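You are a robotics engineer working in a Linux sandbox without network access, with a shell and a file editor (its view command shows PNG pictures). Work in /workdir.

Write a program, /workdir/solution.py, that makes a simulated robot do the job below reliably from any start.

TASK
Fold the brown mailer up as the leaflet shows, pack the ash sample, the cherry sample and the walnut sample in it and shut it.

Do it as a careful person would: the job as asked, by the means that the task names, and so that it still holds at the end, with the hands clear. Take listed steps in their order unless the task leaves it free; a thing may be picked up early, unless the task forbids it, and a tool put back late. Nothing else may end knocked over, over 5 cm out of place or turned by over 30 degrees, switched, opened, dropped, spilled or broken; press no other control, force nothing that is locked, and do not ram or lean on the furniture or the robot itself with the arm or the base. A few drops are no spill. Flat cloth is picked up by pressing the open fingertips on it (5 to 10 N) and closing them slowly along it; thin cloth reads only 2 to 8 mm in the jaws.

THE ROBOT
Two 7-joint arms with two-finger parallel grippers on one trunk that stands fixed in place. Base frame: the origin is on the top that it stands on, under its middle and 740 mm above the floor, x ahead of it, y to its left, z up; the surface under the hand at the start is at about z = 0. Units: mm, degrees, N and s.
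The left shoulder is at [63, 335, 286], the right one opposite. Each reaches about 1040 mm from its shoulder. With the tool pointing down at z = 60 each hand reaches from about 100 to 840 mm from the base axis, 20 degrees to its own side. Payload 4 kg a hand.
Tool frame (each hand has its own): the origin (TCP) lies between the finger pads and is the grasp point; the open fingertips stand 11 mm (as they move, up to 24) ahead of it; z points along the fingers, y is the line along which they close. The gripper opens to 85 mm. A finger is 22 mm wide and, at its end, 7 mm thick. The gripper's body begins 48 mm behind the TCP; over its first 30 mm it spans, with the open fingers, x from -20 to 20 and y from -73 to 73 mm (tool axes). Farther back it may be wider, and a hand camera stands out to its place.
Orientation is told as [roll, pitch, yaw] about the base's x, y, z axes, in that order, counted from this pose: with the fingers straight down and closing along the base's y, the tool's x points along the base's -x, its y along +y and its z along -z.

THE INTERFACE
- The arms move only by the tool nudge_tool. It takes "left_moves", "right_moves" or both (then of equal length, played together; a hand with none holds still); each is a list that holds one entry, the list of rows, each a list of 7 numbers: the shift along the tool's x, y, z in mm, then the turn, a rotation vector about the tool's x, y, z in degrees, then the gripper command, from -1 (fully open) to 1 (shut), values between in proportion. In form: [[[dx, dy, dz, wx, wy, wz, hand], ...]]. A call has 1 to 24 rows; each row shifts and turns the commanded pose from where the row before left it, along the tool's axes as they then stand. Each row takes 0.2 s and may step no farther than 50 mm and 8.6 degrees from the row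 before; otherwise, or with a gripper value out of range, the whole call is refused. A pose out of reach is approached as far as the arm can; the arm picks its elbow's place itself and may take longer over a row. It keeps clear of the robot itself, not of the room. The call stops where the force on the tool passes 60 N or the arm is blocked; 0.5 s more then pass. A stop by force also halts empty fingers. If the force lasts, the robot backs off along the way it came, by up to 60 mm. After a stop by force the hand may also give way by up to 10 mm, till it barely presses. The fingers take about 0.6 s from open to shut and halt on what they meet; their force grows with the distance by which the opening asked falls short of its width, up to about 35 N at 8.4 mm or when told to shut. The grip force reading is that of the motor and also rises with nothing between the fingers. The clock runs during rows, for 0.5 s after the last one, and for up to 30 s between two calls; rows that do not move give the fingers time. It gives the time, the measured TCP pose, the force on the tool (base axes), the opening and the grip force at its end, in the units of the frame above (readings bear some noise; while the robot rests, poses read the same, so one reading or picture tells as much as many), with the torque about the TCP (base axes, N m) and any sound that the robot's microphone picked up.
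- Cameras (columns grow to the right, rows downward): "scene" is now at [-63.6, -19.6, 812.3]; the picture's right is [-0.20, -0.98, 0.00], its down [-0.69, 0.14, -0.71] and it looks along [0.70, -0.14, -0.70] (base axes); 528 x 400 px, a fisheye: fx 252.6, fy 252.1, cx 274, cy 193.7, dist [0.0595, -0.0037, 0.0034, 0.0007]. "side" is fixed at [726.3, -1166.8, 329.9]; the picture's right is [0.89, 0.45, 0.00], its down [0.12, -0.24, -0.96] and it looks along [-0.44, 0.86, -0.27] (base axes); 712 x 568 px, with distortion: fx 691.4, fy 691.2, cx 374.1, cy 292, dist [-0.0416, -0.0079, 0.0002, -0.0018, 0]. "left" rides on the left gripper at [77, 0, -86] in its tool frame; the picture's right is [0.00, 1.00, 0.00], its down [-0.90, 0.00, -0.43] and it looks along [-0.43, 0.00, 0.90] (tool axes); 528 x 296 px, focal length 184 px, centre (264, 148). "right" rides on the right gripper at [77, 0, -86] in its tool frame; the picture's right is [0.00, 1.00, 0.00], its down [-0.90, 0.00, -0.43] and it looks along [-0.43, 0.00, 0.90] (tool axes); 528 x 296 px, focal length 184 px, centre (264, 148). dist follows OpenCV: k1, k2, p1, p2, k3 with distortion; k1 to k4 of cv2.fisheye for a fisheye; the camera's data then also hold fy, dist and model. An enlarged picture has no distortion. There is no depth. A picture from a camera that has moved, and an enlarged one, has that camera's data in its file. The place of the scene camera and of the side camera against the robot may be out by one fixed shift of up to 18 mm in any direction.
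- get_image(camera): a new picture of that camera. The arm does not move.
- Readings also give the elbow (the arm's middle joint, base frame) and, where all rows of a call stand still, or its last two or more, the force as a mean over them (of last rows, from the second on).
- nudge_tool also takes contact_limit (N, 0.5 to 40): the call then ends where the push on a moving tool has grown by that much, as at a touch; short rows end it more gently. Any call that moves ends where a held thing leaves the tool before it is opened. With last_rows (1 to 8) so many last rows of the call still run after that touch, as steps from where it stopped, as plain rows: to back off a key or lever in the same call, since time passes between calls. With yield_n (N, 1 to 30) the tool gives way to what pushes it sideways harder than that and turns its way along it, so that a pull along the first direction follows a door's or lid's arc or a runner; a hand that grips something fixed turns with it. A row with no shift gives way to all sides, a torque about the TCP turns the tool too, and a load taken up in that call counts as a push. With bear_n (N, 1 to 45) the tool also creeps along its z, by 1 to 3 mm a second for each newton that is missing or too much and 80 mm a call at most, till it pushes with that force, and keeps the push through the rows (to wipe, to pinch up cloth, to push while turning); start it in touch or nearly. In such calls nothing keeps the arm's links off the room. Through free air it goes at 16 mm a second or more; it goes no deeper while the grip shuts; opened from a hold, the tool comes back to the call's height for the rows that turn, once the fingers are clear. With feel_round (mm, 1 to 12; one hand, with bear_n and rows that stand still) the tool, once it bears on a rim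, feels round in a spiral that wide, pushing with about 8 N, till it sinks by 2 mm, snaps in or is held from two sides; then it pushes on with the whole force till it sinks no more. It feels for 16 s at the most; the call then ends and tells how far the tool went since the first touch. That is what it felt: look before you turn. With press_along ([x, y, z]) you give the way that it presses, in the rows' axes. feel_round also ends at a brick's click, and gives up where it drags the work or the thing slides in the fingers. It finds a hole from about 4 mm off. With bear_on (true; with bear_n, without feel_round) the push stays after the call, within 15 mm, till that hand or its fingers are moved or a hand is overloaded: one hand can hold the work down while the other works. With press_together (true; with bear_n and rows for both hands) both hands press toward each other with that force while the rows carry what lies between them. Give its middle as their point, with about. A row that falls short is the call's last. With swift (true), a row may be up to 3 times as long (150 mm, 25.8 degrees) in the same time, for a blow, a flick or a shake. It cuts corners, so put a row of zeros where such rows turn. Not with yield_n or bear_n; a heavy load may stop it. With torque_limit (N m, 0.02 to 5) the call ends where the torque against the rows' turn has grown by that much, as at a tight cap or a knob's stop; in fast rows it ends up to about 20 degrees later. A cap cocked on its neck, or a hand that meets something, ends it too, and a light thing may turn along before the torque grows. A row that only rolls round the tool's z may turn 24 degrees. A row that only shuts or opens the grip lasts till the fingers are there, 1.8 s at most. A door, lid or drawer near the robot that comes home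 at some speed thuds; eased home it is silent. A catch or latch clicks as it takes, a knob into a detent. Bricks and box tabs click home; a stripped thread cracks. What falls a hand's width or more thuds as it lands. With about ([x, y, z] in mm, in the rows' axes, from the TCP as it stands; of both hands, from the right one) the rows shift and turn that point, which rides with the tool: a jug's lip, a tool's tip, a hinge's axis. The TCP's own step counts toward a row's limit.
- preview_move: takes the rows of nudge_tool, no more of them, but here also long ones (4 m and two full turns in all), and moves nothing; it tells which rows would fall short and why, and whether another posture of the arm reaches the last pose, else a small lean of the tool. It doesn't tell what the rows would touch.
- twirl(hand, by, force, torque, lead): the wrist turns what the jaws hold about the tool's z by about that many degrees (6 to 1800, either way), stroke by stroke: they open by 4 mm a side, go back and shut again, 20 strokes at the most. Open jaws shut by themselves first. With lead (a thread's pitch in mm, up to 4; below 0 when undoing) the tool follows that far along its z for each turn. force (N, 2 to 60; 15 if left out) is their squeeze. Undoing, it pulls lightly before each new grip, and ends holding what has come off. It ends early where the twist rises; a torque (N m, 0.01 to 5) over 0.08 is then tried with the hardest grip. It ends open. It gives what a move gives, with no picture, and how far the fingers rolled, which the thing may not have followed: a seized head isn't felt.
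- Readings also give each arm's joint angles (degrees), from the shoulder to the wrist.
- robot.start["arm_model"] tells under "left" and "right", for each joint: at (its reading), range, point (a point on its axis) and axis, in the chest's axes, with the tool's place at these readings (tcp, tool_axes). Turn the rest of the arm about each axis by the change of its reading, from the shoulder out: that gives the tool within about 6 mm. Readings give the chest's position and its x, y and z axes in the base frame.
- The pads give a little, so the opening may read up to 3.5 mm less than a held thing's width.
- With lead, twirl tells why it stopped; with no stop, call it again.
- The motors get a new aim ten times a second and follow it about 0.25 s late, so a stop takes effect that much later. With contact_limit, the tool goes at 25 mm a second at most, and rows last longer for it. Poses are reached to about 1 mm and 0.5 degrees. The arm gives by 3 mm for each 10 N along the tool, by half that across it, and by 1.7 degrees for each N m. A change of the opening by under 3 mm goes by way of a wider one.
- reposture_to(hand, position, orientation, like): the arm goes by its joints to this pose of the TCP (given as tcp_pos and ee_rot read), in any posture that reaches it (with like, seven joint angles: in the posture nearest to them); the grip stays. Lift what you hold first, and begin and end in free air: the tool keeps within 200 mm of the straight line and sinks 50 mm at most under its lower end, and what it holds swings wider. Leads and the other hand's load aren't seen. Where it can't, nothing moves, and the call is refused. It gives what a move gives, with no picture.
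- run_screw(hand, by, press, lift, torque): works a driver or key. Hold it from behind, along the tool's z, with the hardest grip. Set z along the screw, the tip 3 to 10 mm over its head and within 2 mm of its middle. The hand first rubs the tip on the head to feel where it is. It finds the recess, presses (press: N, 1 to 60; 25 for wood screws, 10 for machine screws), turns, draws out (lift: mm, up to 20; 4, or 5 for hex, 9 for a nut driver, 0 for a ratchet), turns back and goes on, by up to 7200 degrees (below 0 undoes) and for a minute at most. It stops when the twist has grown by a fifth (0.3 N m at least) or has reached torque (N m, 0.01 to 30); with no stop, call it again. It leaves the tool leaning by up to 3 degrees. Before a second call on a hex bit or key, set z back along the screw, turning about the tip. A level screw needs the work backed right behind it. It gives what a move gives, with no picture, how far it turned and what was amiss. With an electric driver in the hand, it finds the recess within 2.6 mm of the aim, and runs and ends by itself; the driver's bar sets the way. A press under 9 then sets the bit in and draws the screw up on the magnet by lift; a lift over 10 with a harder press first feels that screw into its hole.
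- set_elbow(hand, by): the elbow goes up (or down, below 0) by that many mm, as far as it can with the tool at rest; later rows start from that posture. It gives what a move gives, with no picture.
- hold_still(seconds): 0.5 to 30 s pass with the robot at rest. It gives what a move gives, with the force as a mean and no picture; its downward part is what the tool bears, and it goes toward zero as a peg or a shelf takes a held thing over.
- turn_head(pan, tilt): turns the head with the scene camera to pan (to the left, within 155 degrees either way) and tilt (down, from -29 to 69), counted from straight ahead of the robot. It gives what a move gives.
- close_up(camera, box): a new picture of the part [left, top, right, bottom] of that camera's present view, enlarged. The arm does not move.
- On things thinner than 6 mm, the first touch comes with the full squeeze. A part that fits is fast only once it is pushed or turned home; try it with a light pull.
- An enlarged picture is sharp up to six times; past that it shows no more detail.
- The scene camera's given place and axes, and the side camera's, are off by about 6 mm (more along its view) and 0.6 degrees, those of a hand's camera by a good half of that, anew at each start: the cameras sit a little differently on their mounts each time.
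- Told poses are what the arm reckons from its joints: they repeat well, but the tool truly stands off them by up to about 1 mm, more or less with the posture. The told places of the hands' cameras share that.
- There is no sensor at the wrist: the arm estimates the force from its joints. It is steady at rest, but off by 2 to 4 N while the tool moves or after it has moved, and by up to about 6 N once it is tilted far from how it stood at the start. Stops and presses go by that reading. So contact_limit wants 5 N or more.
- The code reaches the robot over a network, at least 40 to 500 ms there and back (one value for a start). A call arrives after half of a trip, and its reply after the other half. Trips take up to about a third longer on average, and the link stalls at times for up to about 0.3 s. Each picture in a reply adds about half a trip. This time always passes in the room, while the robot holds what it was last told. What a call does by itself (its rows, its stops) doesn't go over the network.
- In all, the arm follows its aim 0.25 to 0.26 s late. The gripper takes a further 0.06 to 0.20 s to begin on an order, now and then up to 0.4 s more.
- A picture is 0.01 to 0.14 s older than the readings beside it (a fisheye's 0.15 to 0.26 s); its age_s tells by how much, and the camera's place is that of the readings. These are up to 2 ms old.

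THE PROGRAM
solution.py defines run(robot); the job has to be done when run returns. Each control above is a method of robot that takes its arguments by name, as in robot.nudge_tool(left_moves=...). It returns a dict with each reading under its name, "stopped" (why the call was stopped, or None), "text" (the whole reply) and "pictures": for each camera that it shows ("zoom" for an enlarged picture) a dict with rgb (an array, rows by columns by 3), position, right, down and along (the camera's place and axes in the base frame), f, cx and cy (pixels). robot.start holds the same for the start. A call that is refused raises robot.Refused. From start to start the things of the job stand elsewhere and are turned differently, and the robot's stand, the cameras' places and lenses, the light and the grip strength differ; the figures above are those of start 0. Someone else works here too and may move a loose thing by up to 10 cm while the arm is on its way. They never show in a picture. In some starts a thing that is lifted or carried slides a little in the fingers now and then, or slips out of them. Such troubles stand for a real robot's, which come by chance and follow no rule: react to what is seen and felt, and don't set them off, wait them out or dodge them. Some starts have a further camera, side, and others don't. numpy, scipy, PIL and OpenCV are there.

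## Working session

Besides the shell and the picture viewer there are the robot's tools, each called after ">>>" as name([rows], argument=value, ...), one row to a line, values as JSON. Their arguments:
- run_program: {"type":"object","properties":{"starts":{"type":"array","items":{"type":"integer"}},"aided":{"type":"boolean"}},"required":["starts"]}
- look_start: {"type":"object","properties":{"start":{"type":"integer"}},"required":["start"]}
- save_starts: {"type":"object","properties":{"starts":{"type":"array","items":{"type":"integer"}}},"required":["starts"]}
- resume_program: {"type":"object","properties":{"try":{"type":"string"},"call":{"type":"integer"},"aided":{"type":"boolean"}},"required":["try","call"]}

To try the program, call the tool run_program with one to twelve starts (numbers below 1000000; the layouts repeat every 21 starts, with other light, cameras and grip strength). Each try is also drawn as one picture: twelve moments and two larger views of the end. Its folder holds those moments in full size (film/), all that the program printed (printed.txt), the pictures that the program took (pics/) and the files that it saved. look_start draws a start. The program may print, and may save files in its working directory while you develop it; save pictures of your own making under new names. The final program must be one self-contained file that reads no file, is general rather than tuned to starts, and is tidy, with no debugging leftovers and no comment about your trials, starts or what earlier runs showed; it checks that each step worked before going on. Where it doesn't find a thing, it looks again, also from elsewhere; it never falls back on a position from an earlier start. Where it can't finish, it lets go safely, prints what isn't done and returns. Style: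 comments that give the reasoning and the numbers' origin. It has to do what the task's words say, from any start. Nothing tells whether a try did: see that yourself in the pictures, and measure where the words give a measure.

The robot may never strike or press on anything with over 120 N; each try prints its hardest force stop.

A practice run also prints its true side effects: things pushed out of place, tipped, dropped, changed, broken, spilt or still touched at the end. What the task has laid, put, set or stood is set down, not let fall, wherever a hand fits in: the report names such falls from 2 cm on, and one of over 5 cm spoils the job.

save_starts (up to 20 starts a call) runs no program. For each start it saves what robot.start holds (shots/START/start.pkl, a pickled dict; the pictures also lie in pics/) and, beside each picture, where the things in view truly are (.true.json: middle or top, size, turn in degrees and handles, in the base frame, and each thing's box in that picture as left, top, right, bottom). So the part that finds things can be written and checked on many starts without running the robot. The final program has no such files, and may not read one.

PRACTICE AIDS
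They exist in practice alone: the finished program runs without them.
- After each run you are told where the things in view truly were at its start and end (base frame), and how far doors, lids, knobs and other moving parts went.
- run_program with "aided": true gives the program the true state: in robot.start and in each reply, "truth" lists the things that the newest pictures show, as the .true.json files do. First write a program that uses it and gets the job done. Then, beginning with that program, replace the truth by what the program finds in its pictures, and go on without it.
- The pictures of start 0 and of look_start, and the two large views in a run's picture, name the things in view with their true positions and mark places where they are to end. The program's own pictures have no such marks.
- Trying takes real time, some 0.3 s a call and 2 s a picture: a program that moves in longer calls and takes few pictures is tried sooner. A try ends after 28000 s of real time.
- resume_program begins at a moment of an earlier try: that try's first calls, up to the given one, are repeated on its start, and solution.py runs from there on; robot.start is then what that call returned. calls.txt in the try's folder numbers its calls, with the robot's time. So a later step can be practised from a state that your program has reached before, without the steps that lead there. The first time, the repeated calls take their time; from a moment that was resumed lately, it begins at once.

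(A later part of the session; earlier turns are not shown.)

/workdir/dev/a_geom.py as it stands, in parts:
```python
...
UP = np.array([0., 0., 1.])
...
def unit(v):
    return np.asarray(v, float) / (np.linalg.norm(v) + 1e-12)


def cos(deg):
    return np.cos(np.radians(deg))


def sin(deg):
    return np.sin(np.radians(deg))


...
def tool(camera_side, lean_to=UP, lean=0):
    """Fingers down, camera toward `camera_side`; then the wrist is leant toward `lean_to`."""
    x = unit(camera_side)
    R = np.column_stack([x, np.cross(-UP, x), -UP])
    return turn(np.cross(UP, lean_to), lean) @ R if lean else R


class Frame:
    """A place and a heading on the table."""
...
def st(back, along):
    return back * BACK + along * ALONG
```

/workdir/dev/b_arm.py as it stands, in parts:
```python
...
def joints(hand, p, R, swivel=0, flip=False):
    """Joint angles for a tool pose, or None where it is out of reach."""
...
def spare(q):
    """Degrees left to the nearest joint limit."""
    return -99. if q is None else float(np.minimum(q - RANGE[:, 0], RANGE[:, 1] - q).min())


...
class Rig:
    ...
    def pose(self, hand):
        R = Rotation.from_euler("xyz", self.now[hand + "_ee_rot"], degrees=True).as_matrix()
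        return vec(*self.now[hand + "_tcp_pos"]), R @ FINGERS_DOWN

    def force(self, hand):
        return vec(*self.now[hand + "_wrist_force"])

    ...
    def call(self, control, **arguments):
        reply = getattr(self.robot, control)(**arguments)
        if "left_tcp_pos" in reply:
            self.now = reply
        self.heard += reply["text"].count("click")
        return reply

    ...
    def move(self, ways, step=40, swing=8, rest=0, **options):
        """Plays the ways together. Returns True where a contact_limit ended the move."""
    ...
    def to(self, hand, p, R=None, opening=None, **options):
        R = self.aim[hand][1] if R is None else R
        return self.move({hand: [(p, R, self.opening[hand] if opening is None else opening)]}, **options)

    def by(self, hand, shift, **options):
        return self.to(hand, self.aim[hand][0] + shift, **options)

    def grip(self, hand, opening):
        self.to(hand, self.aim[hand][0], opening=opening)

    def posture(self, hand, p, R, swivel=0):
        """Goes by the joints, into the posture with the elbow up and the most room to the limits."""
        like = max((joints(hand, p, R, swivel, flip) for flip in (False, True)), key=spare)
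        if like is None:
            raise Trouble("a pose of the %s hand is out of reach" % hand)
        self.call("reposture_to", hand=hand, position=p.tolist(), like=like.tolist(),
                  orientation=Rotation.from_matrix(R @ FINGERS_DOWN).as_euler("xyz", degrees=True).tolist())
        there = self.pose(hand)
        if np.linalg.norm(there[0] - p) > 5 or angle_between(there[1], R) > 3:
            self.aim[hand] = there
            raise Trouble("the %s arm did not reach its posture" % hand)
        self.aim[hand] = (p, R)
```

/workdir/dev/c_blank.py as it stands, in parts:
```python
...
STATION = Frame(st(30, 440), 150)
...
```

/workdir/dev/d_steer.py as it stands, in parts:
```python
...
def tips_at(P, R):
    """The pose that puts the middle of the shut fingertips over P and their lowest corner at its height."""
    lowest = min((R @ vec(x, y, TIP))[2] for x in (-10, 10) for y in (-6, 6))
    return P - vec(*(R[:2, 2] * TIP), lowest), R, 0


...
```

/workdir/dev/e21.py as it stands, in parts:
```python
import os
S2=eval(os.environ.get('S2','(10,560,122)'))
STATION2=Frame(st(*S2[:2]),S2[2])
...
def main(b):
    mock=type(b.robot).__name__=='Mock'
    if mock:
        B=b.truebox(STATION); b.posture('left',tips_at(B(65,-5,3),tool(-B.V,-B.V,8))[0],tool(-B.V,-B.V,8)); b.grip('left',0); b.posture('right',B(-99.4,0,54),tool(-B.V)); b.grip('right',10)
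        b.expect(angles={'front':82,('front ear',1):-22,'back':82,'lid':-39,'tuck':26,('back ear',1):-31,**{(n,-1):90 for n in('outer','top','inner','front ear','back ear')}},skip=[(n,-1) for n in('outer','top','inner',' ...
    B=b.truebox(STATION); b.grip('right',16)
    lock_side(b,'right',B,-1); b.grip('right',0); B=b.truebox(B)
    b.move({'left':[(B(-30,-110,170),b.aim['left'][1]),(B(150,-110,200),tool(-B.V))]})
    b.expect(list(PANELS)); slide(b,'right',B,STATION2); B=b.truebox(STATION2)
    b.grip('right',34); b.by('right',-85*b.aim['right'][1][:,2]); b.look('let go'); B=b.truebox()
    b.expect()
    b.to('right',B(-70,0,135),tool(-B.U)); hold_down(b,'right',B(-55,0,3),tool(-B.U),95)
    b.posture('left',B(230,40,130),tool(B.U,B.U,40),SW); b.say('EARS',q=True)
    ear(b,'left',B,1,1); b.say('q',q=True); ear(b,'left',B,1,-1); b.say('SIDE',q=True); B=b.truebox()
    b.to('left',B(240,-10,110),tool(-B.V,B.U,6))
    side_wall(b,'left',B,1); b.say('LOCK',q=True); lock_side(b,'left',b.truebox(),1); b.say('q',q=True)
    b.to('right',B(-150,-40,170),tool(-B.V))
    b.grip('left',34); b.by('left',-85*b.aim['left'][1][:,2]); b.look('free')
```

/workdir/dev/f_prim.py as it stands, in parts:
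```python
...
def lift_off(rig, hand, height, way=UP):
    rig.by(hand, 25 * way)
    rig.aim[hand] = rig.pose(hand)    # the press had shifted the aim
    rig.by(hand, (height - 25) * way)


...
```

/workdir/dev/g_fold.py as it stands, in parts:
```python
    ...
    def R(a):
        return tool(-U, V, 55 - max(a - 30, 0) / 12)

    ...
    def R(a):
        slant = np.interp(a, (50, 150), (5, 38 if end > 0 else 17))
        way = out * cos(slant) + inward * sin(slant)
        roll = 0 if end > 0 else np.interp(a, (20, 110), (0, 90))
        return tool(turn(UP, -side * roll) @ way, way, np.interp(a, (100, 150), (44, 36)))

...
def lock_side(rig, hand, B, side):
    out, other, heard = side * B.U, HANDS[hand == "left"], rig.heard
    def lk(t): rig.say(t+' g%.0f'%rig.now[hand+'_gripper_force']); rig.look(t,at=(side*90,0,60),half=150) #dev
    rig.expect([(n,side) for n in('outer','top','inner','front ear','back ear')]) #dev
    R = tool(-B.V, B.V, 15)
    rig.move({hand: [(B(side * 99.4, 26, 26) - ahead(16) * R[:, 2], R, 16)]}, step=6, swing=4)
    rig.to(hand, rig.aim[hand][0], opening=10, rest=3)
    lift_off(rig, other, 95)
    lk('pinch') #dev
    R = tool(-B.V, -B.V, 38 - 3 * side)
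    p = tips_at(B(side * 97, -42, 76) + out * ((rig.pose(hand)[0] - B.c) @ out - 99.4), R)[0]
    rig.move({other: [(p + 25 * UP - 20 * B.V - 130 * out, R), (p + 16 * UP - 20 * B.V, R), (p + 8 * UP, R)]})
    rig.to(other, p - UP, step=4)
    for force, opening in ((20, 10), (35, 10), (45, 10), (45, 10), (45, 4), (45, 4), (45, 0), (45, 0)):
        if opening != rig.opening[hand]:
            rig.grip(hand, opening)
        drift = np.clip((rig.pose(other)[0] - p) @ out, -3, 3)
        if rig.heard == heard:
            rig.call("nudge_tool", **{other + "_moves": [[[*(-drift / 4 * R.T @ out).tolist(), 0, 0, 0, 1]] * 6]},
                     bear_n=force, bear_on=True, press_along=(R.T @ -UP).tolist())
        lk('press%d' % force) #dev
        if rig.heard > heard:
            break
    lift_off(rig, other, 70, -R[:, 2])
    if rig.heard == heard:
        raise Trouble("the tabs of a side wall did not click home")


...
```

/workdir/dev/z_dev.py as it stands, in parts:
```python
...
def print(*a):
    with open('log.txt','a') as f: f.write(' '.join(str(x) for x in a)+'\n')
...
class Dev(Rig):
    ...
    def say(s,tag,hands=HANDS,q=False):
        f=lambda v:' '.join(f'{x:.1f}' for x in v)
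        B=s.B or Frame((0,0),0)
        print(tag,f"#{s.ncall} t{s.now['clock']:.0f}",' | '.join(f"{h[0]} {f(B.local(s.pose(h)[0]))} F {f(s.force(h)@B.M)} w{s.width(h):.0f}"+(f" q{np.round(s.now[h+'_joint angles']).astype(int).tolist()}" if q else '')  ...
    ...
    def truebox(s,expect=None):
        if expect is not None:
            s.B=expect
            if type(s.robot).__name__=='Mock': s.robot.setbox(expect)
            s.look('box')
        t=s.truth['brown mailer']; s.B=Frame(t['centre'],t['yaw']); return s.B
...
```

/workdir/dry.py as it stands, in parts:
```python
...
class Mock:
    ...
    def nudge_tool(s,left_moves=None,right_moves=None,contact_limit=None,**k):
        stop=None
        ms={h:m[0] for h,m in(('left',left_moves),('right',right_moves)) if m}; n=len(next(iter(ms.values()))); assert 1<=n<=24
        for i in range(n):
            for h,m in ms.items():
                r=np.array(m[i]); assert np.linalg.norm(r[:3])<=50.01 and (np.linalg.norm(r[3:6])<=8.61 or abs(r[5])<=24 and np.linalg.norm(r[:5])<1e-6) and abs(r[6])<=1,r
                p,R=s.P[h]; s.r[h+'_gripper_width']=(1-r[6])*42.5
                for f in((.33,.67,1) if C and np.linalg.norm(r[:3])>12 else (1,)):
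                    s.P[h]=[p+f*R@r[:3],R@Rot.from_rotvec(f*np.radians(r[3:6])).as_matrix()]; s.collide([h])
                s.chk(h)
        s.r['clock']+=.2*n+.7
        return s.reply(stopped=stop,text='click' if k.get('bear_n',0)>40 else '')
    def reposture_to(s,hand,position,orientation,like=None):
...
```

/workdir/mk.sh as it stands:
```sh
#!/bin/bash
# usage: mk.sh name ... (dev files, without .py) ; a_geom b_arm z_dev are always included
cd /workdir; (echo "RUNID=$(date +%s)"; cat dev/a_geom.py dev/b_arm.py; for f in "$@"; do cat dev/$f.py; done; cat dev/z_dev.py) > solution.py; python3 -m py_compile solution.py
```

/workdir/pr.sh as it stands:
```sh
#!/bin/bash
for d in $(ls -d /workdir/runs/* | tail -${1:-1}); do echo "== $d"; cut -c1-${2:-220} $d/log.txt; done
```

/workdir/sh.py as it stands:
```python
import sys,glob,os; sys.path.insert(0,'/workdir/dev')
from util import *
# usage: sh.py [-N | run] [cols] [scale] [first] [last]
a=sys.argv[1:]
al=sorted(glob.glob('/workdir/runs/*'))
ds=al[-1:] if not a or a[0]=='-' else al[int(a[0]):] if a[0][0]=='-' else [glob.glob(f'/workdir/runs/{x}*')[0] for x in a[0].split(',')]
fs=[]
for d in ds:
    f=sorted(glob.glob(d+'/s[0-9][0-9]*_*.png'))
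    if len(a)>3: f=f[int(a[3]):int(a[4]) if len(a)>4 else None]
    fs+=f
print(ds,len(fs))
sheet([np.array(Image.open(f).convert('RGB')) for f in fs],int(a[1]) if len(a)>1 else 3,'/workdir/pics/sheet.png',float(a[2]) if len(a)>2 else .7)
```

```bash
cd /workdir && python3 - <<'E'
s=open('dev/b_arm.py').read()
s=s.replace('''"""Goes by the joints, into the posture with the elbow up and the most room to the limits."""
        like = max((joints(hand, p, R, swivel, flip) for flip in (False, True)), key=spare)
''','''"""Goes by the joints, into the posture with the elbow up and the forearm least twisted."""
        like = max((joints(hand, p, R, swivel, flip) for flip in (False, True)),
                   key=lambda q: -999 if q is None else min(spare(q), 25) - abs(q[4]) / 10)
''')
open('dev/b_arm.py','w').write(s)
s=open('dev/g_fold.py').read()
i=s.index("    for force, opening in ((20, 10)"); j=s.index("    lift_off(rig, other, 70, -R[:, 2])")
s=s[:i]+'''    for force, opening in ((16, 10), (32, 10), (44, 10), (49, 10), (49, 10), (51, 4), (51, 4), (52, 0), (52, 0)):
        drift, borne = rig.pose(other)[0] - p, max(rig.force(other)[2], 0)
        rig.move({other: [(rig.aim[other][0] - (force - borne) / 2.8 * UP - 1.6 * np.clip(drift @ out, -3, 3) * out, R)],
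                  hand: [(*rig.aim[hand], opening)]}, step=2, rest=8)
        lk('press%d' % force) #dev
        if rig.heard > heard:
            break
    rig.to(other, p + 5 * UP, step=5)
    rig.by(other, -60 * R[:, 2])
'''+s[j:].split("\n",1)[1]
open('dev/g_fold.py','w').write(s)
s=open('dry.py').read()
s=s.replace("text='click' if k.get('bear_n',0)>40 else ''","text='click' if len(ms)==2 and n>8 else ''")
open('dry.py','w').write(s)
s=open('dev/e21.py').read()
s=s.replace("(10,560,122)","(22,557,119)").replace("""    B=b.truebox(STATION); b.grip('right',16)
""","""    B=b.truebox(STATION); b.grip('right',16)
""").replace("tool(-B.V,-B.V,8)); b.grip('left',0)","tool(-B.V,-B.V,8),20); b.grip('left',0)")
open('dev/e21.py','w').write(s)
E
./mk.sh c_blank h_model d_steer f_prim g_fold e21
(V=1 timeout 280 python3 dry.py 17 1 | grep -E "DRY|q\[|Error|line" | cut -c1-170 | tail -22) & cd /workdir; R=5 timeout 280 python3 dry.py 17 1 | tail -1; wait
```

```text
EARS #31 t48 l 230.0 40.0 130.0 F 0.0 0.0 0.0 w0 q[73, 32, 0, 120, -35, -14, -155] | r -55.0 0.0 24.8 F 0.0 0.0 0.0 w0 q[-4, 38, 15, 118, -20, 26, -27]
q #40 t62 l 222.4 18.7 62.8 F 0.0 0.0 0.0 w0 q[48, 45, -20, 124, -4, -30, -158] | r -55.0 0.0 24.8 F 0.0 0.0 0.0 w0 q[-4, 38, 15, 118, -20, 26, -27]
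SIDE #50 t78 l 222.3 -20.1 62.8 F 0.0 0.0 0.0 w0 q[76, 44, 11, 124, -11, -30, -132] | r -55.0 0.0 24.8 F 0.0 0.0 0.0 w0 q[-4, 38, 15, 118, -20, 26, -27]
LOCK #71 t111 l 98.6 -0.0 55.1 F 0.0 0.0 0.0 w16 q[59, 68, -17, 38, 16, 75, -99] | r -55.0 0.0 24.8 F 0.0 0.0 0.0 w0 q[-4, 38, 15, 118, -20, 26, -27]
q #82 t127 l 99.4 32.2 49.3 F 0.0 0.0 0.0 w10 q[71, 72, -9, 31, 24, 82, -108] | r 97.0 -90.1 155.4 F 0.0 0.0 0.0 w0 q[17, 45, -1, 78, 7, 91, 9]
WORST (joint+20, wall-30) right joint 35 #9; hand hand 17 #77; left leaflet 33 #15; left joint 33 #43; left wall 21 #36; left mast 28 #49; left arm right 15 #77
```

>>> resume_program(try="037_start17", call=107, aided=true)

```text
start 17: the program ran to its end; ended at 267 s after 21 calls; force stops 0; side effects: sample box left side is still touched; sample box left roll is still touched; sample box left inner is still touched; picture: runs/041_start17/film.png
truly, at the start (base frame, mm): brown mailer middle [282.0, -366.0, 2.0], turned -170.0 degrees; ash sample middle [453.0, -730.0, 8.0], turned 83.0 degrees; brown mailer inside top [282.0, -370.0, 3.0], turned -170.0 degrees; cherry sample middle [518.0, -658.0, 8.0], turned 145.0 degrees; walnut sample middle [663.0, -526.0, 8.0], turned -173.0 degrees; leaflet middle [531.0, -78.0, 133.0], turned -41.0 degrees; brown mailer left lid wing middle [432.0, -532.0, 2.0], turned to 0.0 degrees (shut 90.0, open 0.0); brown mailer left front ear middle [390.0, -249.0, 2.0], turned to -0.0 degrees (shut 90.0, open 0.0); brown mailer lid middle [316.0, -553.0, 2.0], turned to 0.0 degrees (shut 90.0, open 0.0); brown mailer left back ear middle [424.0, -436.0, 2.0], turned to 0.0 degrees (shut 90.0, open 0.0); brown mailer tuck flap middle [333.0, -642.0, 2.0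], turned to -0.0 degrees (shut 90.0, open 0.0); brown mailer back wall middle [299.0, -460.0, 2.0], turned to -0.0 degrees (shut 90.0, open 0.0); brown mailer front wall middle [264.0, -272.0, 2.0], turned to 0.0 degrees (shut 90.0, open 0.0); brown mailer left outer wall middle [417.0, -341.0, 2.0], turned to 0.0 degrees (shut 90.0, open 0.0); brown mailer right lid wing middle [200.0, -575.0, 2.0], turned to 0.0 degrees (shut 90.0, open 0.0); brown mailer left wall top middle [455.0, -334.0, 2.0], turned to 0.0 degrees (shut 90.0, open 0.0)
truly, at the end (base frame, mm): brown mailer middle [334.0, -299.0, 2.0], turned 151.0 degrees; ash sample middle [453.0, -730.0, 8.0], turned 83.0 degrees; brown mailer inside top [332.0, -303.0, 3.0], turned 151.0 degrees; cherry sample middle [518.0, -658.0, 8.0], turned 145.0 degrees; walnut sample middle [663.0, -526.0, 8.0], turned -173.0 degrees; brown mailer left back ear middle [403.0, -381.0, 38.0], turned to 89.6 degrees (shut 90.0, open 0.0); brown mailer left inner wall middle [418.0, -347.0, 38.0], turned to 100.4 degrees (shut 90.0, open 0.0); brown mailer left outer wall middle [424.0, -350.0, 36.0], turned to 90.0 degrees (shut 90.0, open 0.0); brown mailer left wall top middle [421.0, -348.0, 71.0], turned to 79.9 degrees (shut 90.0, open 0.0); brown mailer back wall middle [302.0, -356.0, 36.0], turned to 83.7 degrees (shut 90.0, open 0.0); brown mailer left lid wing middle [382.0, -455.0, 112.0], turned to 0.0 degrees (shut 90.0, open 0.0); brown mailer front wall middle [366.0, -243.0, 36.0], turned to 83.7 degrees (shut 90.0, open 0.0); brown mailer lid middle [279.0, -397.0, 112.0], turned to -39.6 degrees (shut 90.0, open 0.0); brown mailer tuck flap middle [253.0, -444.0, 183.0], turned to 26.0 degrees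 (shut 90.0, open 0.0); leaflet middle [531.0, -78.0, 133.0], turned -41.0 degrees; brown mailer right back ear middle [187.0, -307.0, 34.0], turned to -30.0 degrees (shut 90.0, open 0.0)
truly, parts that move: brown mailer left lid wing turns from 90 (shut) to 0 (open) degrees: 0 at the start, 0 to 0 on the way, 0 at the end; brown mailer left front ear turns from 90 (shut) to 0 (open) degrees: -0 at the start, -0 to 90 on the way, 89.6 at the end; brown mailer lid turns from 90 (shut) to 0 (open) degrees: 0 at the start, -39.6 to 0 on the way, -39.6 at the end; brown mailer left back ear turns from 90 (shut) to 0 (open) degrees: 0 at the start, 0 to 90 on the way, 89.6 at the end; brown mailer tuck flap turns from 90 (shut) to 0 (open) degrees: -0 at the start, -0 to 26 on the way, 26 at the end; brown mailer back wall turns from 90 (shut) to 0 (open) degrees: -0 at the start, -0 to 83.7 on the way, 83.7 at the end; brown mailer front wall turns from 90 (shut) to 0 (open) degrees: 0 at the start, 0 to 83.7 on the way, 83.7 at the end; brown mailer left outer wall turns from 90 (shut) to 0 (open) degrees: 0 at the start, 0 to 90.4 on the way, 90 at the end
```

```bash
cd /workdir && ./pr.sh 1 | sed 's/Ltop=8. Linn=9. Lout=90 Lfroear=90 Lbacear=90//'; python3 sh.py - 6 .37
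```

```text
== /workdir/runs/041_start17
  > box Ltop=53 Linn=123 Lout=90 Lfroear=90 Lbacear=90 fro=82 Rfroear=-22 bac=81 Rbacear=-30 | box -5 6 2 yaw 1 tilt 0
pinch g3 #7 t241 l 67.2 -11.8 103.5 F -0.3 0.4 0.3 w0 | r -100.2 32.1 45.4 F -0.6 0.4 0.3 w12
  > pinch Ltop=56 Linn=120 Lout=90 Lfroear=90 Lbacear=90 fro=82 Rfroear=-22 bac=82 Rbacear=-30 | box -0 1 2 yaw 0 tilt 0
press16 g2 #11 t248 l -98.6 -58.0 99.8 F -1.3 -1.4 8.4 w0 | r -100.3 32.2 45.2 F -0.9 0.6 0.8 w12
  > press16 Ltop=57 Linn=120 Lout=90 Lfroear=90 Lbacear=90 fro=82 Rfroear=-22? bac=82 Rbacear=-30? lid=-40 tuc=26 | box -1 2 2 yaw 0 tilt 0
press32 g2 #13 t252 l -99.5 -58.0 99.6 F -0.7 -3.8 15.7 w0 | r -100.5 32.3 45.3 F -1.9 1.2 0.4 w11
  > press32 Ltop=59 Linn=118 Lout=90 Lfroear=90 Lbacear=90 fro=82 Rfroear=-22? bac=82 Rbacear=-30? lid=-40 tuc=26 | box -1 2 3 yaw 0 tilt 1
press44 g2 #15 t256 l -99.6 -57.9 98.6 F 0.9 -6.0 24.1 w0 | r -100.7 32.5 45.4 F -2.5 1.6 0.8 w11
  > press44 Ltop=68 Linn=111 Lout=90 Lfroear=90 Lbacear=90 fro=83 Rfroear=-22? bac=83 Rbacear=-30? lid=-40 tuc=26 | box -0 1 3 yaw 0 tilt 1
press49 g2 #17 t259 l -98.7 -57.7 98.1 F -1.6 -4.5 34.2 w0 | r -100.4 32.4 45.7 F -1.7 2.4 1.0 w11
  > press49 Ltop=70 Linn=109 Lout=90 Lfroear=90 Lbacear=90 fro=83 Rfroear=-22? bac=83 Rbacear=-30? lid=-40 tuc=26 | box -0 1 2 yaw 0 tilt 1
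press49 g1 #19 t263 l -99.3 -57.5 98.0 F -0.9 -6.4 39.7 w0 | r -100.5 32.4 45.7 F -2.6 2.4 0.7 w11
  > press49 Ltop=70 Linn=109 Lout=90 Lfroear=90 Lbacear=90 fro=83 Rfroear=-22? bac=83 Rbacear=-30? lid=-40 tuc=26 | box -0 1 3 yaw -1 tilt 1
   SOUND heard: click, click
try: main(Dev(robot))
         ~~~~^^^^^^^^^^^^
  File "solution.py", line 698, in main
    lock_side(b,'right',B,-1); b.grip('right',0); B=b.truebox(B)
    ~~~~~~~~~^^^^^^^^^^^^^^^^
  File "solution.py", line 672, in lock_side
    rig.move({other: [(rig.aim[other][0] - (force - borne) / 2.8 * UP - 1.6 * np.clip(drift @ out, -3, 3) * out, R)],
    ~~~~~~~~^^^^^^^^^^^^^^^^^^^^^^^^^^^^^^^^^^^^^^^^^^^^^^^^^^^^^^^^^^^^^^^^^^^^^^^^^^^^^^^^^^^^^^^^^^^^^^^^^^^^^^^^^
              hand: [(*rig.aim[hand], opening)]}, step=2, rest=8)
              ^^^^^^^^^^^^^^^^^^^^^^^^^^^^^^^^^^^^^^^^^^^^^^^^^^^
  File "solution.py", line 202, in move
    raise Trouble("the %s hand stopped short: %s" % (" and ".join(ways), reply["stopped"] or "out of reach"))
<run_path>.Trouble: the left and right hand stopped short: stopped in row 11 (left hand): the arm was blocked; the commanded pose is now the measured one

['/workdir/runs/041_start17'] 7
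```

View /workdir/pics/sheet.png

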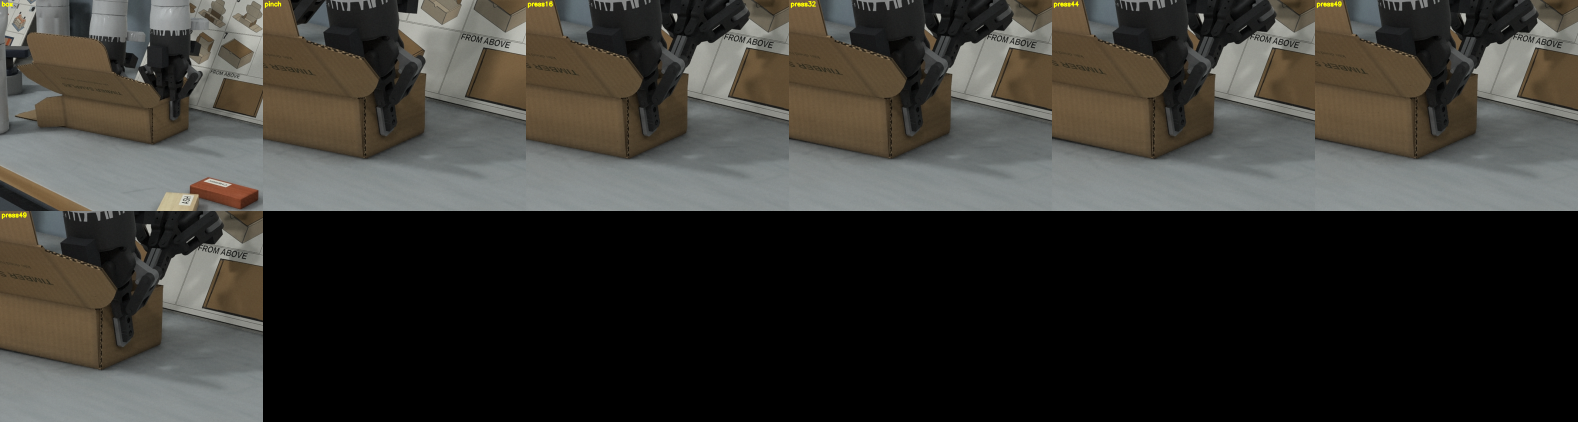

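```bash
cd /workdir
python3 - <<'E'
s=open('dev/g_fold.py').read()
i=s.index("    for force, opening in ((16, 10)"); j=s.index("    if rig.heard == heard:\n        raise")
s=s[:i]+'''    for force, opening in ((20, 10), (32, 10), (38, 10), (38, 4), (38, 0), (42, 10), (42, 4), (42, 0)):
        if opening != rig.opening[hand]:
            rig.to(hand, rig.aim[hand][0], opening=opening, rest=5)
        if rig.heard == heard:
            back = -1.6 * np.clip((rig.pose(other)[0] - p) @ out + (force < 35), -3, 3) * R.T @ out
            rig.call("nudge_tool", **{other + "_moves": [[[*(back / 4).tolist(), 0, 0, 0, 1]] * 4 + [[0] * 6 + [1]] * 3]},
                     bear_n=force, bear_on=True, press_along=(R.T @ -UP).tolist())
        lk('press%d' % force) #dev
        if rig.heard > heard:
            break
    lift_off(rig, other, 70, unit(UP - B.V / 2))
'''+s[j:]
open('dev/g_fold.py','w').write(s)
s=open('dry.py').read()
s=s.replace("text='click' if len(ms)==2 and n>8 else ''","text='click' if k.get('bear_n',0)>35 else ''")
open('dry.py','w').write(s)
E
./mk.sh c_blank h_model d_steer f_prim g_fold e21; R=5 timeout 280 python3 dry.py 17 1 | tail -3
```

```text
ok
calls 94 clock 137 elbow s max 329
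WORST (joint+20, wall-30) right joint 35 #9; hand hand 17 #81; left leaflet 36 #19; left joint 33 #47; left wall 21 #40; left mast 28 #53; left arm right 15 #81
```

>>> resume_program(try="037_start17", call=107, aided=true)

```text
start 17: the program ran to its end; ended at 393 s after 86 calls; force stops 0; side effects: sample box right side is still touched; sample box right inner is still touched; picture: runs/042_start17/film.png
truly, at the start (base frame, mm): brown mailer middle [282.0, -366.0, 2.0], turned -170.0 degrees; ash sample middle [453.0, -730.0, 8.0], turned 83.0 degrees; brown mailer inside top [282.0, -370.0, 3.0], turned -170.0 degrees; cherry sample middle [518.0, -658.0, 8.0], turned 145.0 degrees; walnut sample middle [663.0, -526.0, 8.0], turned -173.0 degrees; leaflet middle [531.0, -78.0, 133.0], turned -41.0 degrees; brown mailer left lid wing middle [432.0, -532.0, 2.0], turned to 0.0 degrees (shut 90.0, open 0.0); brown mailer left front ear middle [390.0, -249.0, 2.0], turned to -0.0 degrees (shut 90.0, open 0.0); brown mailer lid middle [316.0, -553.0, 2.0], turned to 0.0 degrees (shut 90.0, open 0.0); brown mailer left back ear middle [424.0, -436.0, 2.0], turned to 0.0 degrees (shut 90.0, open 0.0); brown mailer tuck flap middle [333.0, -642.0, 2.0], turned to -0.0 degrees (shut 90.0, open 0.0); brown mailer back wall middle [299.0, -460.0, 2.0], turned to -0.0 degrees (shut 90.0, open 0.0); brown mailer front wall middle [264.0, -272.0, 2.0], turned to 0.0 degrees (shut 90.0, open 0.0); brown mailer left outer wall middle [417.0, -341.0, 2.0], turned to 0.0 degrees (shut 90.0, open 0.0); brown mailer right lid wing middle [200.0, -575.0, 2.0], turned to 0.0 degrees (shut 90.0, open 0.0); brown mailer left wall top middle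 [455.0, -334.0, 2.0], turned to 0.0 degrees (shut 90.0, open 0.0)
truly, at the end (base frame, mm): brown mailer middle [411.0, -381.0, 2.0], turned 120.0 degrees; ash sample middle [453.0, -730.0, 8.0], turned 83.0 degrees; brown mailer inside top [407.0, -383.0, 3.0], turned 120.0 degrees; cherry sample middle [518.0, -658.0, 8.0], turned 145.0 degrees; walnut sample middle [663.0, -526.0, 8.0], turned -173.0 degrees; brown mailer right back ear middle [329.0, -312.0, 37.0], turned to 90.0 degrees (shut 90.0, open 0.0); brown mailer right inner wall middle [363.0, -298.0, 40.0], turned to 120.9 degrees (shut 90.0, open 0.0); brown mailer right outer wall middle [359.0, -291.0, 36.0], turned to 90.4 degrees (shut 90.0, open 0.0); brown mailer right wall top middle [361.0, -294.0, 72.0], turned to 56.2 degrees (shut 90.0, open 0.0); brown mailer right front ear middle [393.0, -276.0, 37.0], turned to 90.0 degrees (shut 90.0, open 0.0); brown mailer front wall middle [466.0, -349.0, 36.0], turned to 85.1 degrees (shut 90.0, open 0.0); brown mailer left wall top middle [460.0, -468.0, 71.0], turned to 83.7 degrees (shut 90.0, open 0.0); brown mailer right lid wing middle [254.0, -334.0, 110.0], turned to 0.0 degrees (shut 90.0, open 0.0); brown mailer back wall middle [355.0, -413.0, 36.0], turned to 85.0 degrees (shut 90.0, open 0.0); brown mailer left front ear middle [492.0, -450.0, 37.0], turned to 89.5 degrees (shut 90.0, open 0.0); brown mailer left inner wall middle [458.0, -465.0, 37.0], turned to 95.6 degrees (shut 90.0, open 0.0)
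truly, parts that move: brown mailer left lid wing turns from 90 (shut) to 0 (open) degrees: 0 at the start, -0.6 to 0 on the way, -0.6 at the end; brown mailer left front ear turns from 90 (shut) to 0 (open) degrees: -0 at the start, -0 to 90.3 on the way, 89.5 at the end; brown mailer lid turns from 90 (shut) to 0 (open) degrees: 0 at the start, -44.1 to 0 on the way, -43.6 at the end; brown mailer left back ear turns from 90 (shut) to 0 (open) degrees: 0 at the start, 0 to 90.3 on the way, 89.5 at the end; brown mailer tuck flap turns from 90 (shut) to 0 (open) degrees: -0 at the start, -0 to 26 on the way, 26 at the end; brown mailer back wall turns from 90 (shut) to 0 (open) degrees: -0 at the start, -0 to 85 on the way, 85 at the end; brown mailer front wall turns from 90 (shut) to 0 (open) degrees: 0 at the start, 0 to 85.1 on the way, 85.1 at the end; brown mailer left outer wall turns from 90 (shut) to 0 (open) degrees: 0 at the start, 0 to 90.4 on the way, 89.6 at the end
```

```bash
cd /workdir && ./pr.sh 1 | sed 's/Ltop=8.?* Linn=9.?* Lout=90?* Lfroear=90?* Lbacear=90?*//'; python3 sh.py - 6 .37
```

```text
== /workdir/runs/042_start17
  > box Ltop=53 Linn=123 Lout=90 Lfroear=90 Lbacear=90 fro=82 Rfroear=-22 bac=81 Rbacear=-30 | box -5 6 2 yaw 1 tilt 0
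pinch g4 #7 t241 l 67.1 -11.7 103.4 F -1.9 -1.5 -0.4 w0 | r -100.1 31.6 45.5 F -0.7 0.3 1.3 w12
  > pinch Ltop=56 Linn=120 Lout=90 Lfroear=90 Lbacear=90 fro=82 Rfroear=-22 bac=82 Rbacear=-30 | box -1 2 2 yaw 0 tilt 0
press20 g3 #11 t248 l -99.4 -56.8 99.5 F 0.4 -5.0 19.4 w0 | r -100.5 31.8 45.5 F -2.2 1.2 1.9 w11
  > press20 Ltop=58 Linn=119 Lout=90 Lfroear=90 Lbacear=90 fro=82 Rfroear=-22? bac=82 Rbacear=-30? lid=-40 tuc=26 | box -0 2 3 yaw 0 tilt 1
press32 g2 #13 t251 l -98.6 -56.7 98.5 F 0.5 -6.8 31.7 w0 | r -100.5 32.1 45.6 F -2.9 1.7 1.5 w11
  > press32 Ltop=67 Linn=111 Lout=90 Lfroear=90 Lbacear=90 fro=83 Rfroear=-22? bac=83 Rbacear=-30? lid=-40 tuc=26 | box -0 2 3 yaw 0 tilt 1
press38 g2 #15 t253 l -98.9 -56.7 98.2 F 1.6 -7.2 38.1 w0 | r -100.6 32.2 45.7 F -3.2 2.2 1.6 w11
  > press38 Ltop=70 Linn=109 Lout=90 Lfroear=90 Lbacear=90 fro=83 Rfroear=-22? bac=83 Rbacear=-30? lid=-40 tuc=26 | box -0 2 3 yaw 0 tilt 1
press38 g14 #18 t258 l -97.9 -56.4 98.1 F -1.8 -6.4 37.7 w0 | r -100.3 32.4 45.7 F -1.8 3.8 1.6 w11
  > press38 Ltop=70 Linn=109 Lout=90 Lfroear=90 Lbacear=90 fro=83 Rfroear=-22? bac=83 Rbacear=-30? lid=-40 tuc=26 | box -0 2 2 yaw 0 tilt 0
press38 g20 #21 t262 l -97.6 -56.3 97.6 F -2.5 -6.3 37.7 w0 | r -100.7 32.4 45.6 F -2.4 4.4 1.2 w10
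  > press38 Ltop=75 Linn=106 Lout=90 Lfroear=90 Lbacear=90 fro=83 Rfroear=-22? bac=83 Rbacear=-30? lid=-40 tuc=26 | box -0 2 2 yaw 0 tilt 0
   SOUND heard: click, click
press42 g0 #23 t265 l -97.0 -56.2 96.6 F -1.8 -6.0 37.0 w0 | r -100.3 32.1 46.1 F -0.4 1.1 0.3 w10
  > press42  fro=84 Rfroear=-22? bac=84 Rbacear=-30? lid=-40 tuc=26 | box -0 2 2 yaw 0 tilt 0
  > box  fro=84 Rfroear=-22? bac=84 Rbacear=-30? lid=-44 tuc=26 | box 0 -4 3 yaw 0 tilt 1
  > box  fro=84 Rfroear=-22? bac=84 Rbacear=-30? lid=-44 tuc=26 | box 1 -0 4 yaw 0 tilt 1
  > let go  fro=84 Rfroear=-22? bac=84 Rbacear=-30? lid=-44 tuc=26 | box -1 0 2 yaw 0 tilt 0
EARS #39 t291 l 230.3 40.0 129.7 F -2.7 1.7 1.2 w0 q[71, 32, -3, 120, -38, -14, -152] | r -55.2 -2.0 25.7 F 2.7 5.3 30.1 w0 q[-9, 38, 8, 118, -11, 26, -36]
  > behind  fro=84 Rfroear=-22? bac=84 Rbacear=34 lid=-44? tuc=26? | box -0 -1 2 yaw 0 tilt 0
short 0.8 #44 t302 l 76.5 24.2 37.0 F 0.1 -2.2 0.7 w0
  > ear  fro=84 Rfroear=-22 bac=84 Rbacear=153 lid=-44? tuc=26? | box -0 -1 2 yaw 0 tilt 0
  > free  fro=84 Rfroear=-22? bac=84 Rbacear=91 lid=-44? tuc=26? | box -0 -1 2 yaw 0 tilt 0
q #48 t315 l 222.2 18.3 63.5 F -1.7 0.7 0.5 w0 q[44, 47, -25, 124, -8, -31, -152] | r -55.7 -2.4 25.7 F 3.0 4.0 29.6 w0 q[-9, 38, 8, 118, -11, 25, -36]
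  > behind  fro=84 Rfroear=34 bac=84 Rbacear=91? lid=-44? tuc=26? | box -0 -1 2 yaw 0 tilt 0
short -1.5 #54 t331 l 79.2 -29.4 36.9 F -0.1 3.4 1.5 w0
  > ear  fro=84 Rfroear=152 bac=84 Rbacear=91 lid=-44? tuc=26? | box -1 -2 2 yaw 1 tilt 0
  > free  fro=84 Rfroear=91 bac=84 Rbacear=91? lid=-44? tuc=26? | box -1 -2 2 yaw 1 tilt 0
SIDE #58 t344 l 222.4 -20.7 62.5 F -1.9 0.8 0.3 w0 q[70, 43, 2, 124, -19, -32, -120] | r -56.2 -2.9 25.9 F 2.3 2.9 29.8 w0 q[-9, 38, 8, 118, -11, 25, -36]
edge give 7.6 shift -1.5 #62 t352 l 220.3 -0.5 22.7 F 13.1 -0.7 6.5 w53
lifted give 0.4 #63 t357 l 173.7 -0.4 84.0 F -0.2 0.3 0.9 w50
  > pried  fro=84 Rfroear=91? bac=84 Rbacear=91? lid=-44 tuc=26? Rinn=28 | box -4 -0 2 yaw 0 tilt 0
  > scooped  Rout=73 fro=84 Rfroear=91? bac=84 Rbacear=91 Rtop=13 lid=-44? tuc=26? Rinn=84 | box -4 -0 2 yaw 0 tilt 0
  > outside  Rout=37 fro=84 Rfroear=91? bac=84 Rbacear=91? lid=-44 tuc=26? Rinn=44 | box -4 -0 2 yaw 0 tilt 0
  > up  Rout=78 fro=84 Rfroear=90 bac=84? Rbacear=91 Rtop=7 lid=-44? tuc=26? Rinn=72 | box -4 -0 2 yaw 0 tilt 0
  > roll100  Rout=90 fro=84 Rfroear=91 bac=84? Rbacear=91 Rtop=11 lid=-44? tuc=26? Rinn=86 | box -4 -0 2 yaw 0 tilt 0
roll #74 t375 l 97.6 -0.7 78.7 F 1.1 0.1 2.4 w46
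  > roll145  Rout=87 fro=84 Rfroear=89 bac=84? Rbacear=89 Rtop=6 lid=-44? tuc=26? Rinn=127 | box -4 -0 2 yaw 0 tilt 0
roll #77 t379 l 94.4 -0.5 72.1 F -4.1 -0.4 4.7 w31
LOCK #80 t384 l 94.9 -0.3 61.6 F -5.0 -0.4 5.5 w17 q[63, 67, -4, 37, 4, 75, -95] | r -57.3 -1.3 25.8 F -1.8 2.1 29.5 w0 q[-9, 38, 7, 118, -11, 25, -36]
pinch g4 #84 t390 l 100.3 32.5 50.2 F 0.8 -0.8 2.5 w12 | r -50.6 1.7 107.9 F -0.6 -0.3 0.3 w0
  > pinch  Rout=90 fro=85? Rfroear=90 bac=84? Rbacear=90 Rtop=55 lid=-44? tuc=26? Rinn=122 | box 1 2 2 yaw 0 tilt 0
Traceback (most recent call last):
  File "solution.py", line 776, in run
    try: main(Dev(robot))
         ~~~~^^^^^^^^^^^^
  File "solution.py", line 709, in main
    side_wall(b,'left',B,1); b.say('LOCK',q=True); lock_side(b,'left',b.truebox(),1); b.say('q',q=True)
                                                   ~~~~~~~~~^^^^^^^^^^^^^^^^^^^^^^^^
  File "solution.py", line 668, in lock_side
    rig.move({other: [(p + 25 * UP - 20 * B.V - 130 * out, R), (p + 16 * UP - 20 * B.V, R), (p + 8 * UP, R)]})
    ~~~~~~~~^^^^^^^^^^^^^^^^^^^^^^^^^^^^^^^^^^^^^^^^^^^^^^^^^^^^^^^^^^^^^^^^^^^^^^^^^^^^^^^^^^^^^^^^^^^^^^^^^^
  File "solution.py", line 202, in move
    raise Trouble("the %s hand stopped short: %s" % (" and ".join(ways), reply["stopped"] or "out of reach"))
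<run_path>.Trouble: the right hand stopped short: out of reach

['/workdir/runs/042_start17'] 24
```

View /workdir/pics/sheet.png

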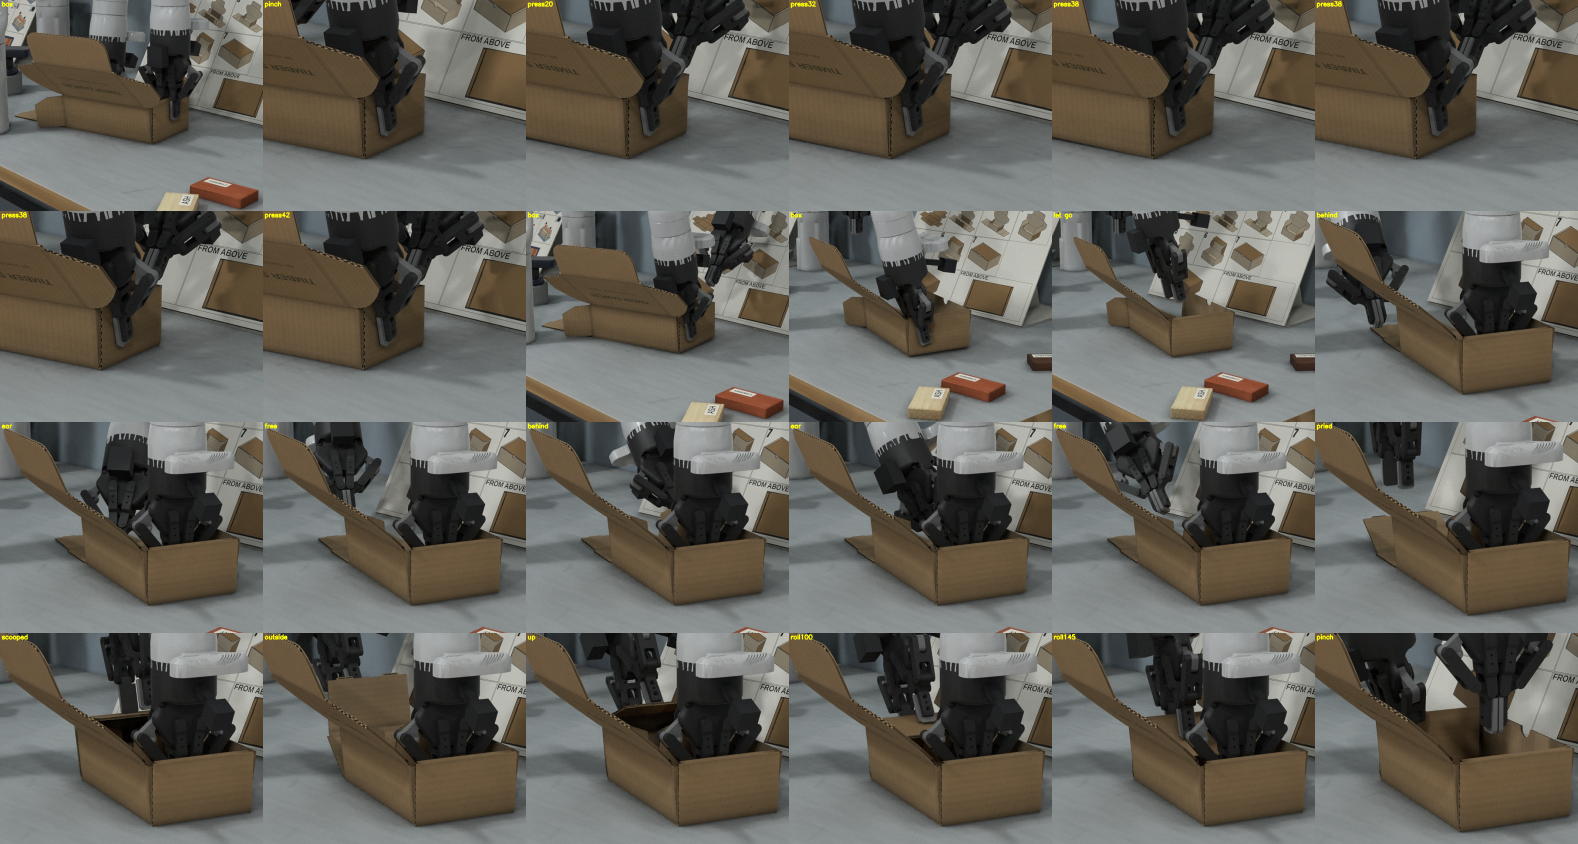

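```bash
cd /workdir
tail -5 runs/042_start17/calls.txt
cat > dev/e22.py <<'E'
STATION2=Frame(st(22,557),119)
def main(b):
    B=b.truebox(STATION2); b.say('now',q=True)
    for lean,az,cam,v in((35,-90,-90,-42),(25,-90,-90,-46),(45,-90,-90,-42),(40,-45,-45,-42),(35,-20,-45,-42),(50,-20,-45,-42)):
        way=-B.U*cos(az)+B.V*sin(az); R=tool(-B.U*cos(cam)+B.V*sin(cam),way,lean); p=tips_at(B(97,v,76),R)[0]
        rows=b.rows({'right':[(p+25*UP-20*B.V-130*B.U,R),(p+16*UP-20*B.V-60*B.U,R),(p+16*UP-20*B.V-30*B.U,R),(p+16*UP-20*B.V,R),(p,R)]},500,170)[0]['right']
        print(lean,az,cam,b.robot.preview_move(right_moves=[rows])['text'][:900])
E
./mk.sh c_blank h_model d_steer f_prim g_fold e22
```

```text
189 387.8 s nudge_tool
190 388.8 s nudge_tool
191 389.8 s nudge_tool
192 390.0 s close_up
193 392.8 s nudge_tool
```

>>> resume_program(try="042_start17", call=191, aided=true)

```text
start 17: the program ran to its end; ended at 392 s after 8 calls; force stops 0; side effects: sample box right side is still touched; sample box right inner is still touched; picture: runs/043_start17/film.png
truly, at the start (base frame, mm): brown mailer middle [282.0, -366.0, 2.0], turned -170.0 degrees; ash sample middle [453.0, -730.0, 8.0], turned 83.0 degrees; brown mailer inside top [282.0, -370.0, 3.0], turned -170.0 degrees; cherry sample middle [518.0, -658.0, 8.0], turned 145.0 degrees; walnut sample middle [663.0, -526.0, 8.0], turned -173.0 degrees; leaflet middle [531.0, -78.0, 133.0], turned -41.0 degrees; brown mailer left lid wing middle [432.0, -532.0, 2.0], turned to 0.0 degrees (shut 90.0, open 0.0); brown mailer left front ear middle [390.0, -249.0, 2.0], turned to -0.0 degrees (shut 90.0, open 0.0); brown mailer lid middle [316.0, -553.0, 2.0], turned to 0.0 degrees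 (shut 90.0, open 0.0); brown mailer left back ear middle [424.0, -436.0, 2.0], turned to 0.0 degrees (shut 90.0, open 0.0); brown mailer tuck flap middle [333.0, -642.0, 2.0], turned to -0.0 degrees (shut 90.0, open 0.0); brown mailer back wall middle [299.0, -460.0, 2.0], turned to -0.0 degrees (shut 90.0, open 0.0); brown mailer front wall middle [264.0, -272.0, 2.0], turned to 0.0 degrees (shut 90.0, open 0.0); brown mailer left outer wall middle [417.0, -341.0, 2.0], turned to 0.0 degrees (shut 90.0, open 0.0); brown mailer right lid wing middle [200.0, -575.0, 2.0], turned to 0.0 degrees (shut 90.0, open 0.0); brown mailer left wall top middle [455.0, -334.0, 2.0], turned to 0.0 degrees (shut 90.0, open 0.0)
truly, at the end (base frame, mm): brown mailer middle [411.0, -381.0, 2.0], turned 120.0 degrees; ash sample middle [453.0, -730.0, 8.0], turned 83.0 degrees; brown mailer inside top [407.0, -383.0, 3.0], turned 120.0 degrees; cherry sample middle [518.0, -658.0, 8.0], turned 145.0 degrees; walnut sample middle [663.0, -526.0, 8.0], turned -173.0 degrees; brown mailer right back ear middle [329.0, -312.0, 37.0], turned to 90.0 degrees (shut 90.0, open 0.0); brown mailer right inner wall middle [363.0, -298.0, 40.0], turned to 121.1 degrees (shut 90.0, open 0.0); brown mailer right outer wall middle [359.0, -291.0, 36.0], turned to 90.4 degrees (shut 90.0, open 0.0); brown mailer right wall top middle [361.0, -294.0, 73.0], turned to 55.7 degrees (shut 90.0, open 0.0); brown mailer left wall top middle [460.0, -468.0, 71.0], turned to 83.7 degrees (shut 90.0, open 0.0); brown mailer right front ear middle [393.0, -276.0, 37.0], turned to 90.0 degrees (shut 90.0, open 0.0); brown mailer left inner wall middle [458.0, -465.0, 37.0], turned to 95.6 degrees (shut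 90.0, open 0.0); brown mailer left outer wall middle [462.0, -471.0, 36.0], turned to 89.6 degrees (shut 90.0, open 0.0); brown mailer left front ear middle [492.0, -450.0, 37.0], turned to 89.5 degrees (shut 90.0, open 0.0); brown mailer left back ear middle [428.0, -486.0, 37.0], turned to 89.5 degrees (shut 90.0, open 0.0); brown mailer right lid wing middle [254.0, -334.0, 110.0], turned to 0.0 degrees (shut 90.0, open 0.0)
truly, parts that move: brown mailer left lid wing turns from 90 (shut) to 0 (open) degrees: 0 at the start, -0.6 to 0 on the way, -0.6 at the end; brown mailer left front ear turns from 90 (shut) to 0 (open) degrees: -0 at the start, -0 to 90.3 on the way, 89.5 at the end; brown mailer lid turns from 90 (shut) to 0 (open) degrees: 0 at the start, -44.1 to 0 on the way, -43.6 at the end; brown mailer left back ear turns from 90 (shut) to 0 (open) degrees: 0 at the start, 0 to 90.3 on the way, 89.5 at the end; brown mailer tuck flap turns from 90 (shut) to 0 (open) degrees: -0 at the start, -0 to 26 on the way, 26 at the end; brown mailer back wall turns from 90 (shut) to 0 (open) degrees: -0 at the start, -0 to 84.2 on the way, 84.1 at the end; brown mailer front wall turns from 90 (shut) to 0 (open) degrees: 0 at the start, 0 to 85.1 on the way, 85.1 at the end; brown mailer left outer wall turns from 90 (shut) to 0 (open) degrees: 0 at the start, 0 to 90.4 on the way, 89.6 at the end
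```

```bash
cd /workdir && ./pr.sh 1 700
```

```text
== /workdir/runs/043_start17
  > box Rbacear=90 Rinn=121 Rout=90 Rtop=55 Ltop=84 Rfroear=90 Linn=96 Lout=90 Lfroear=90 Lbacear=90 | box -3 -0 2 yaw 1 tilt 0
now #2 t390 l 99.2 30.7 50.2 F 0.8 -0.8 2.5 w12 q[74, 73, 4, 27, 11, 83, -104] | r -51.4 0.2 108.2 F -0.6 -0.3 0.3 w0 q[-6, 27, 11, 114, -8, 40, -38]
35 -90 -90 right hand would fall short: row 1, 2, 3, 4, 5 (row 1: the arm would meet the other arm; short by 23.0 mm and 27.0 degrees; no clear posture reaches the last pose from here; it does with the tool turned by [13.0, -5.0, -6.0] degrees about the base axes)
25 -90 -90 every row is in reach
45 -90 -90 right hand would fall short: row 1, 2, 3, 4, 5 (row 1: the arm would meet the other arm; short by 30.0 mm and 36.0 degrees; no clear posture reaches the last pose from here; it does with the tool turned by [7.0, -13.0, 0.0] degrees about the base axes)
40 -45 -45 every row is in reach
35 -20 -45 every row is in reach
50 -20 -45 every row is in reach
```

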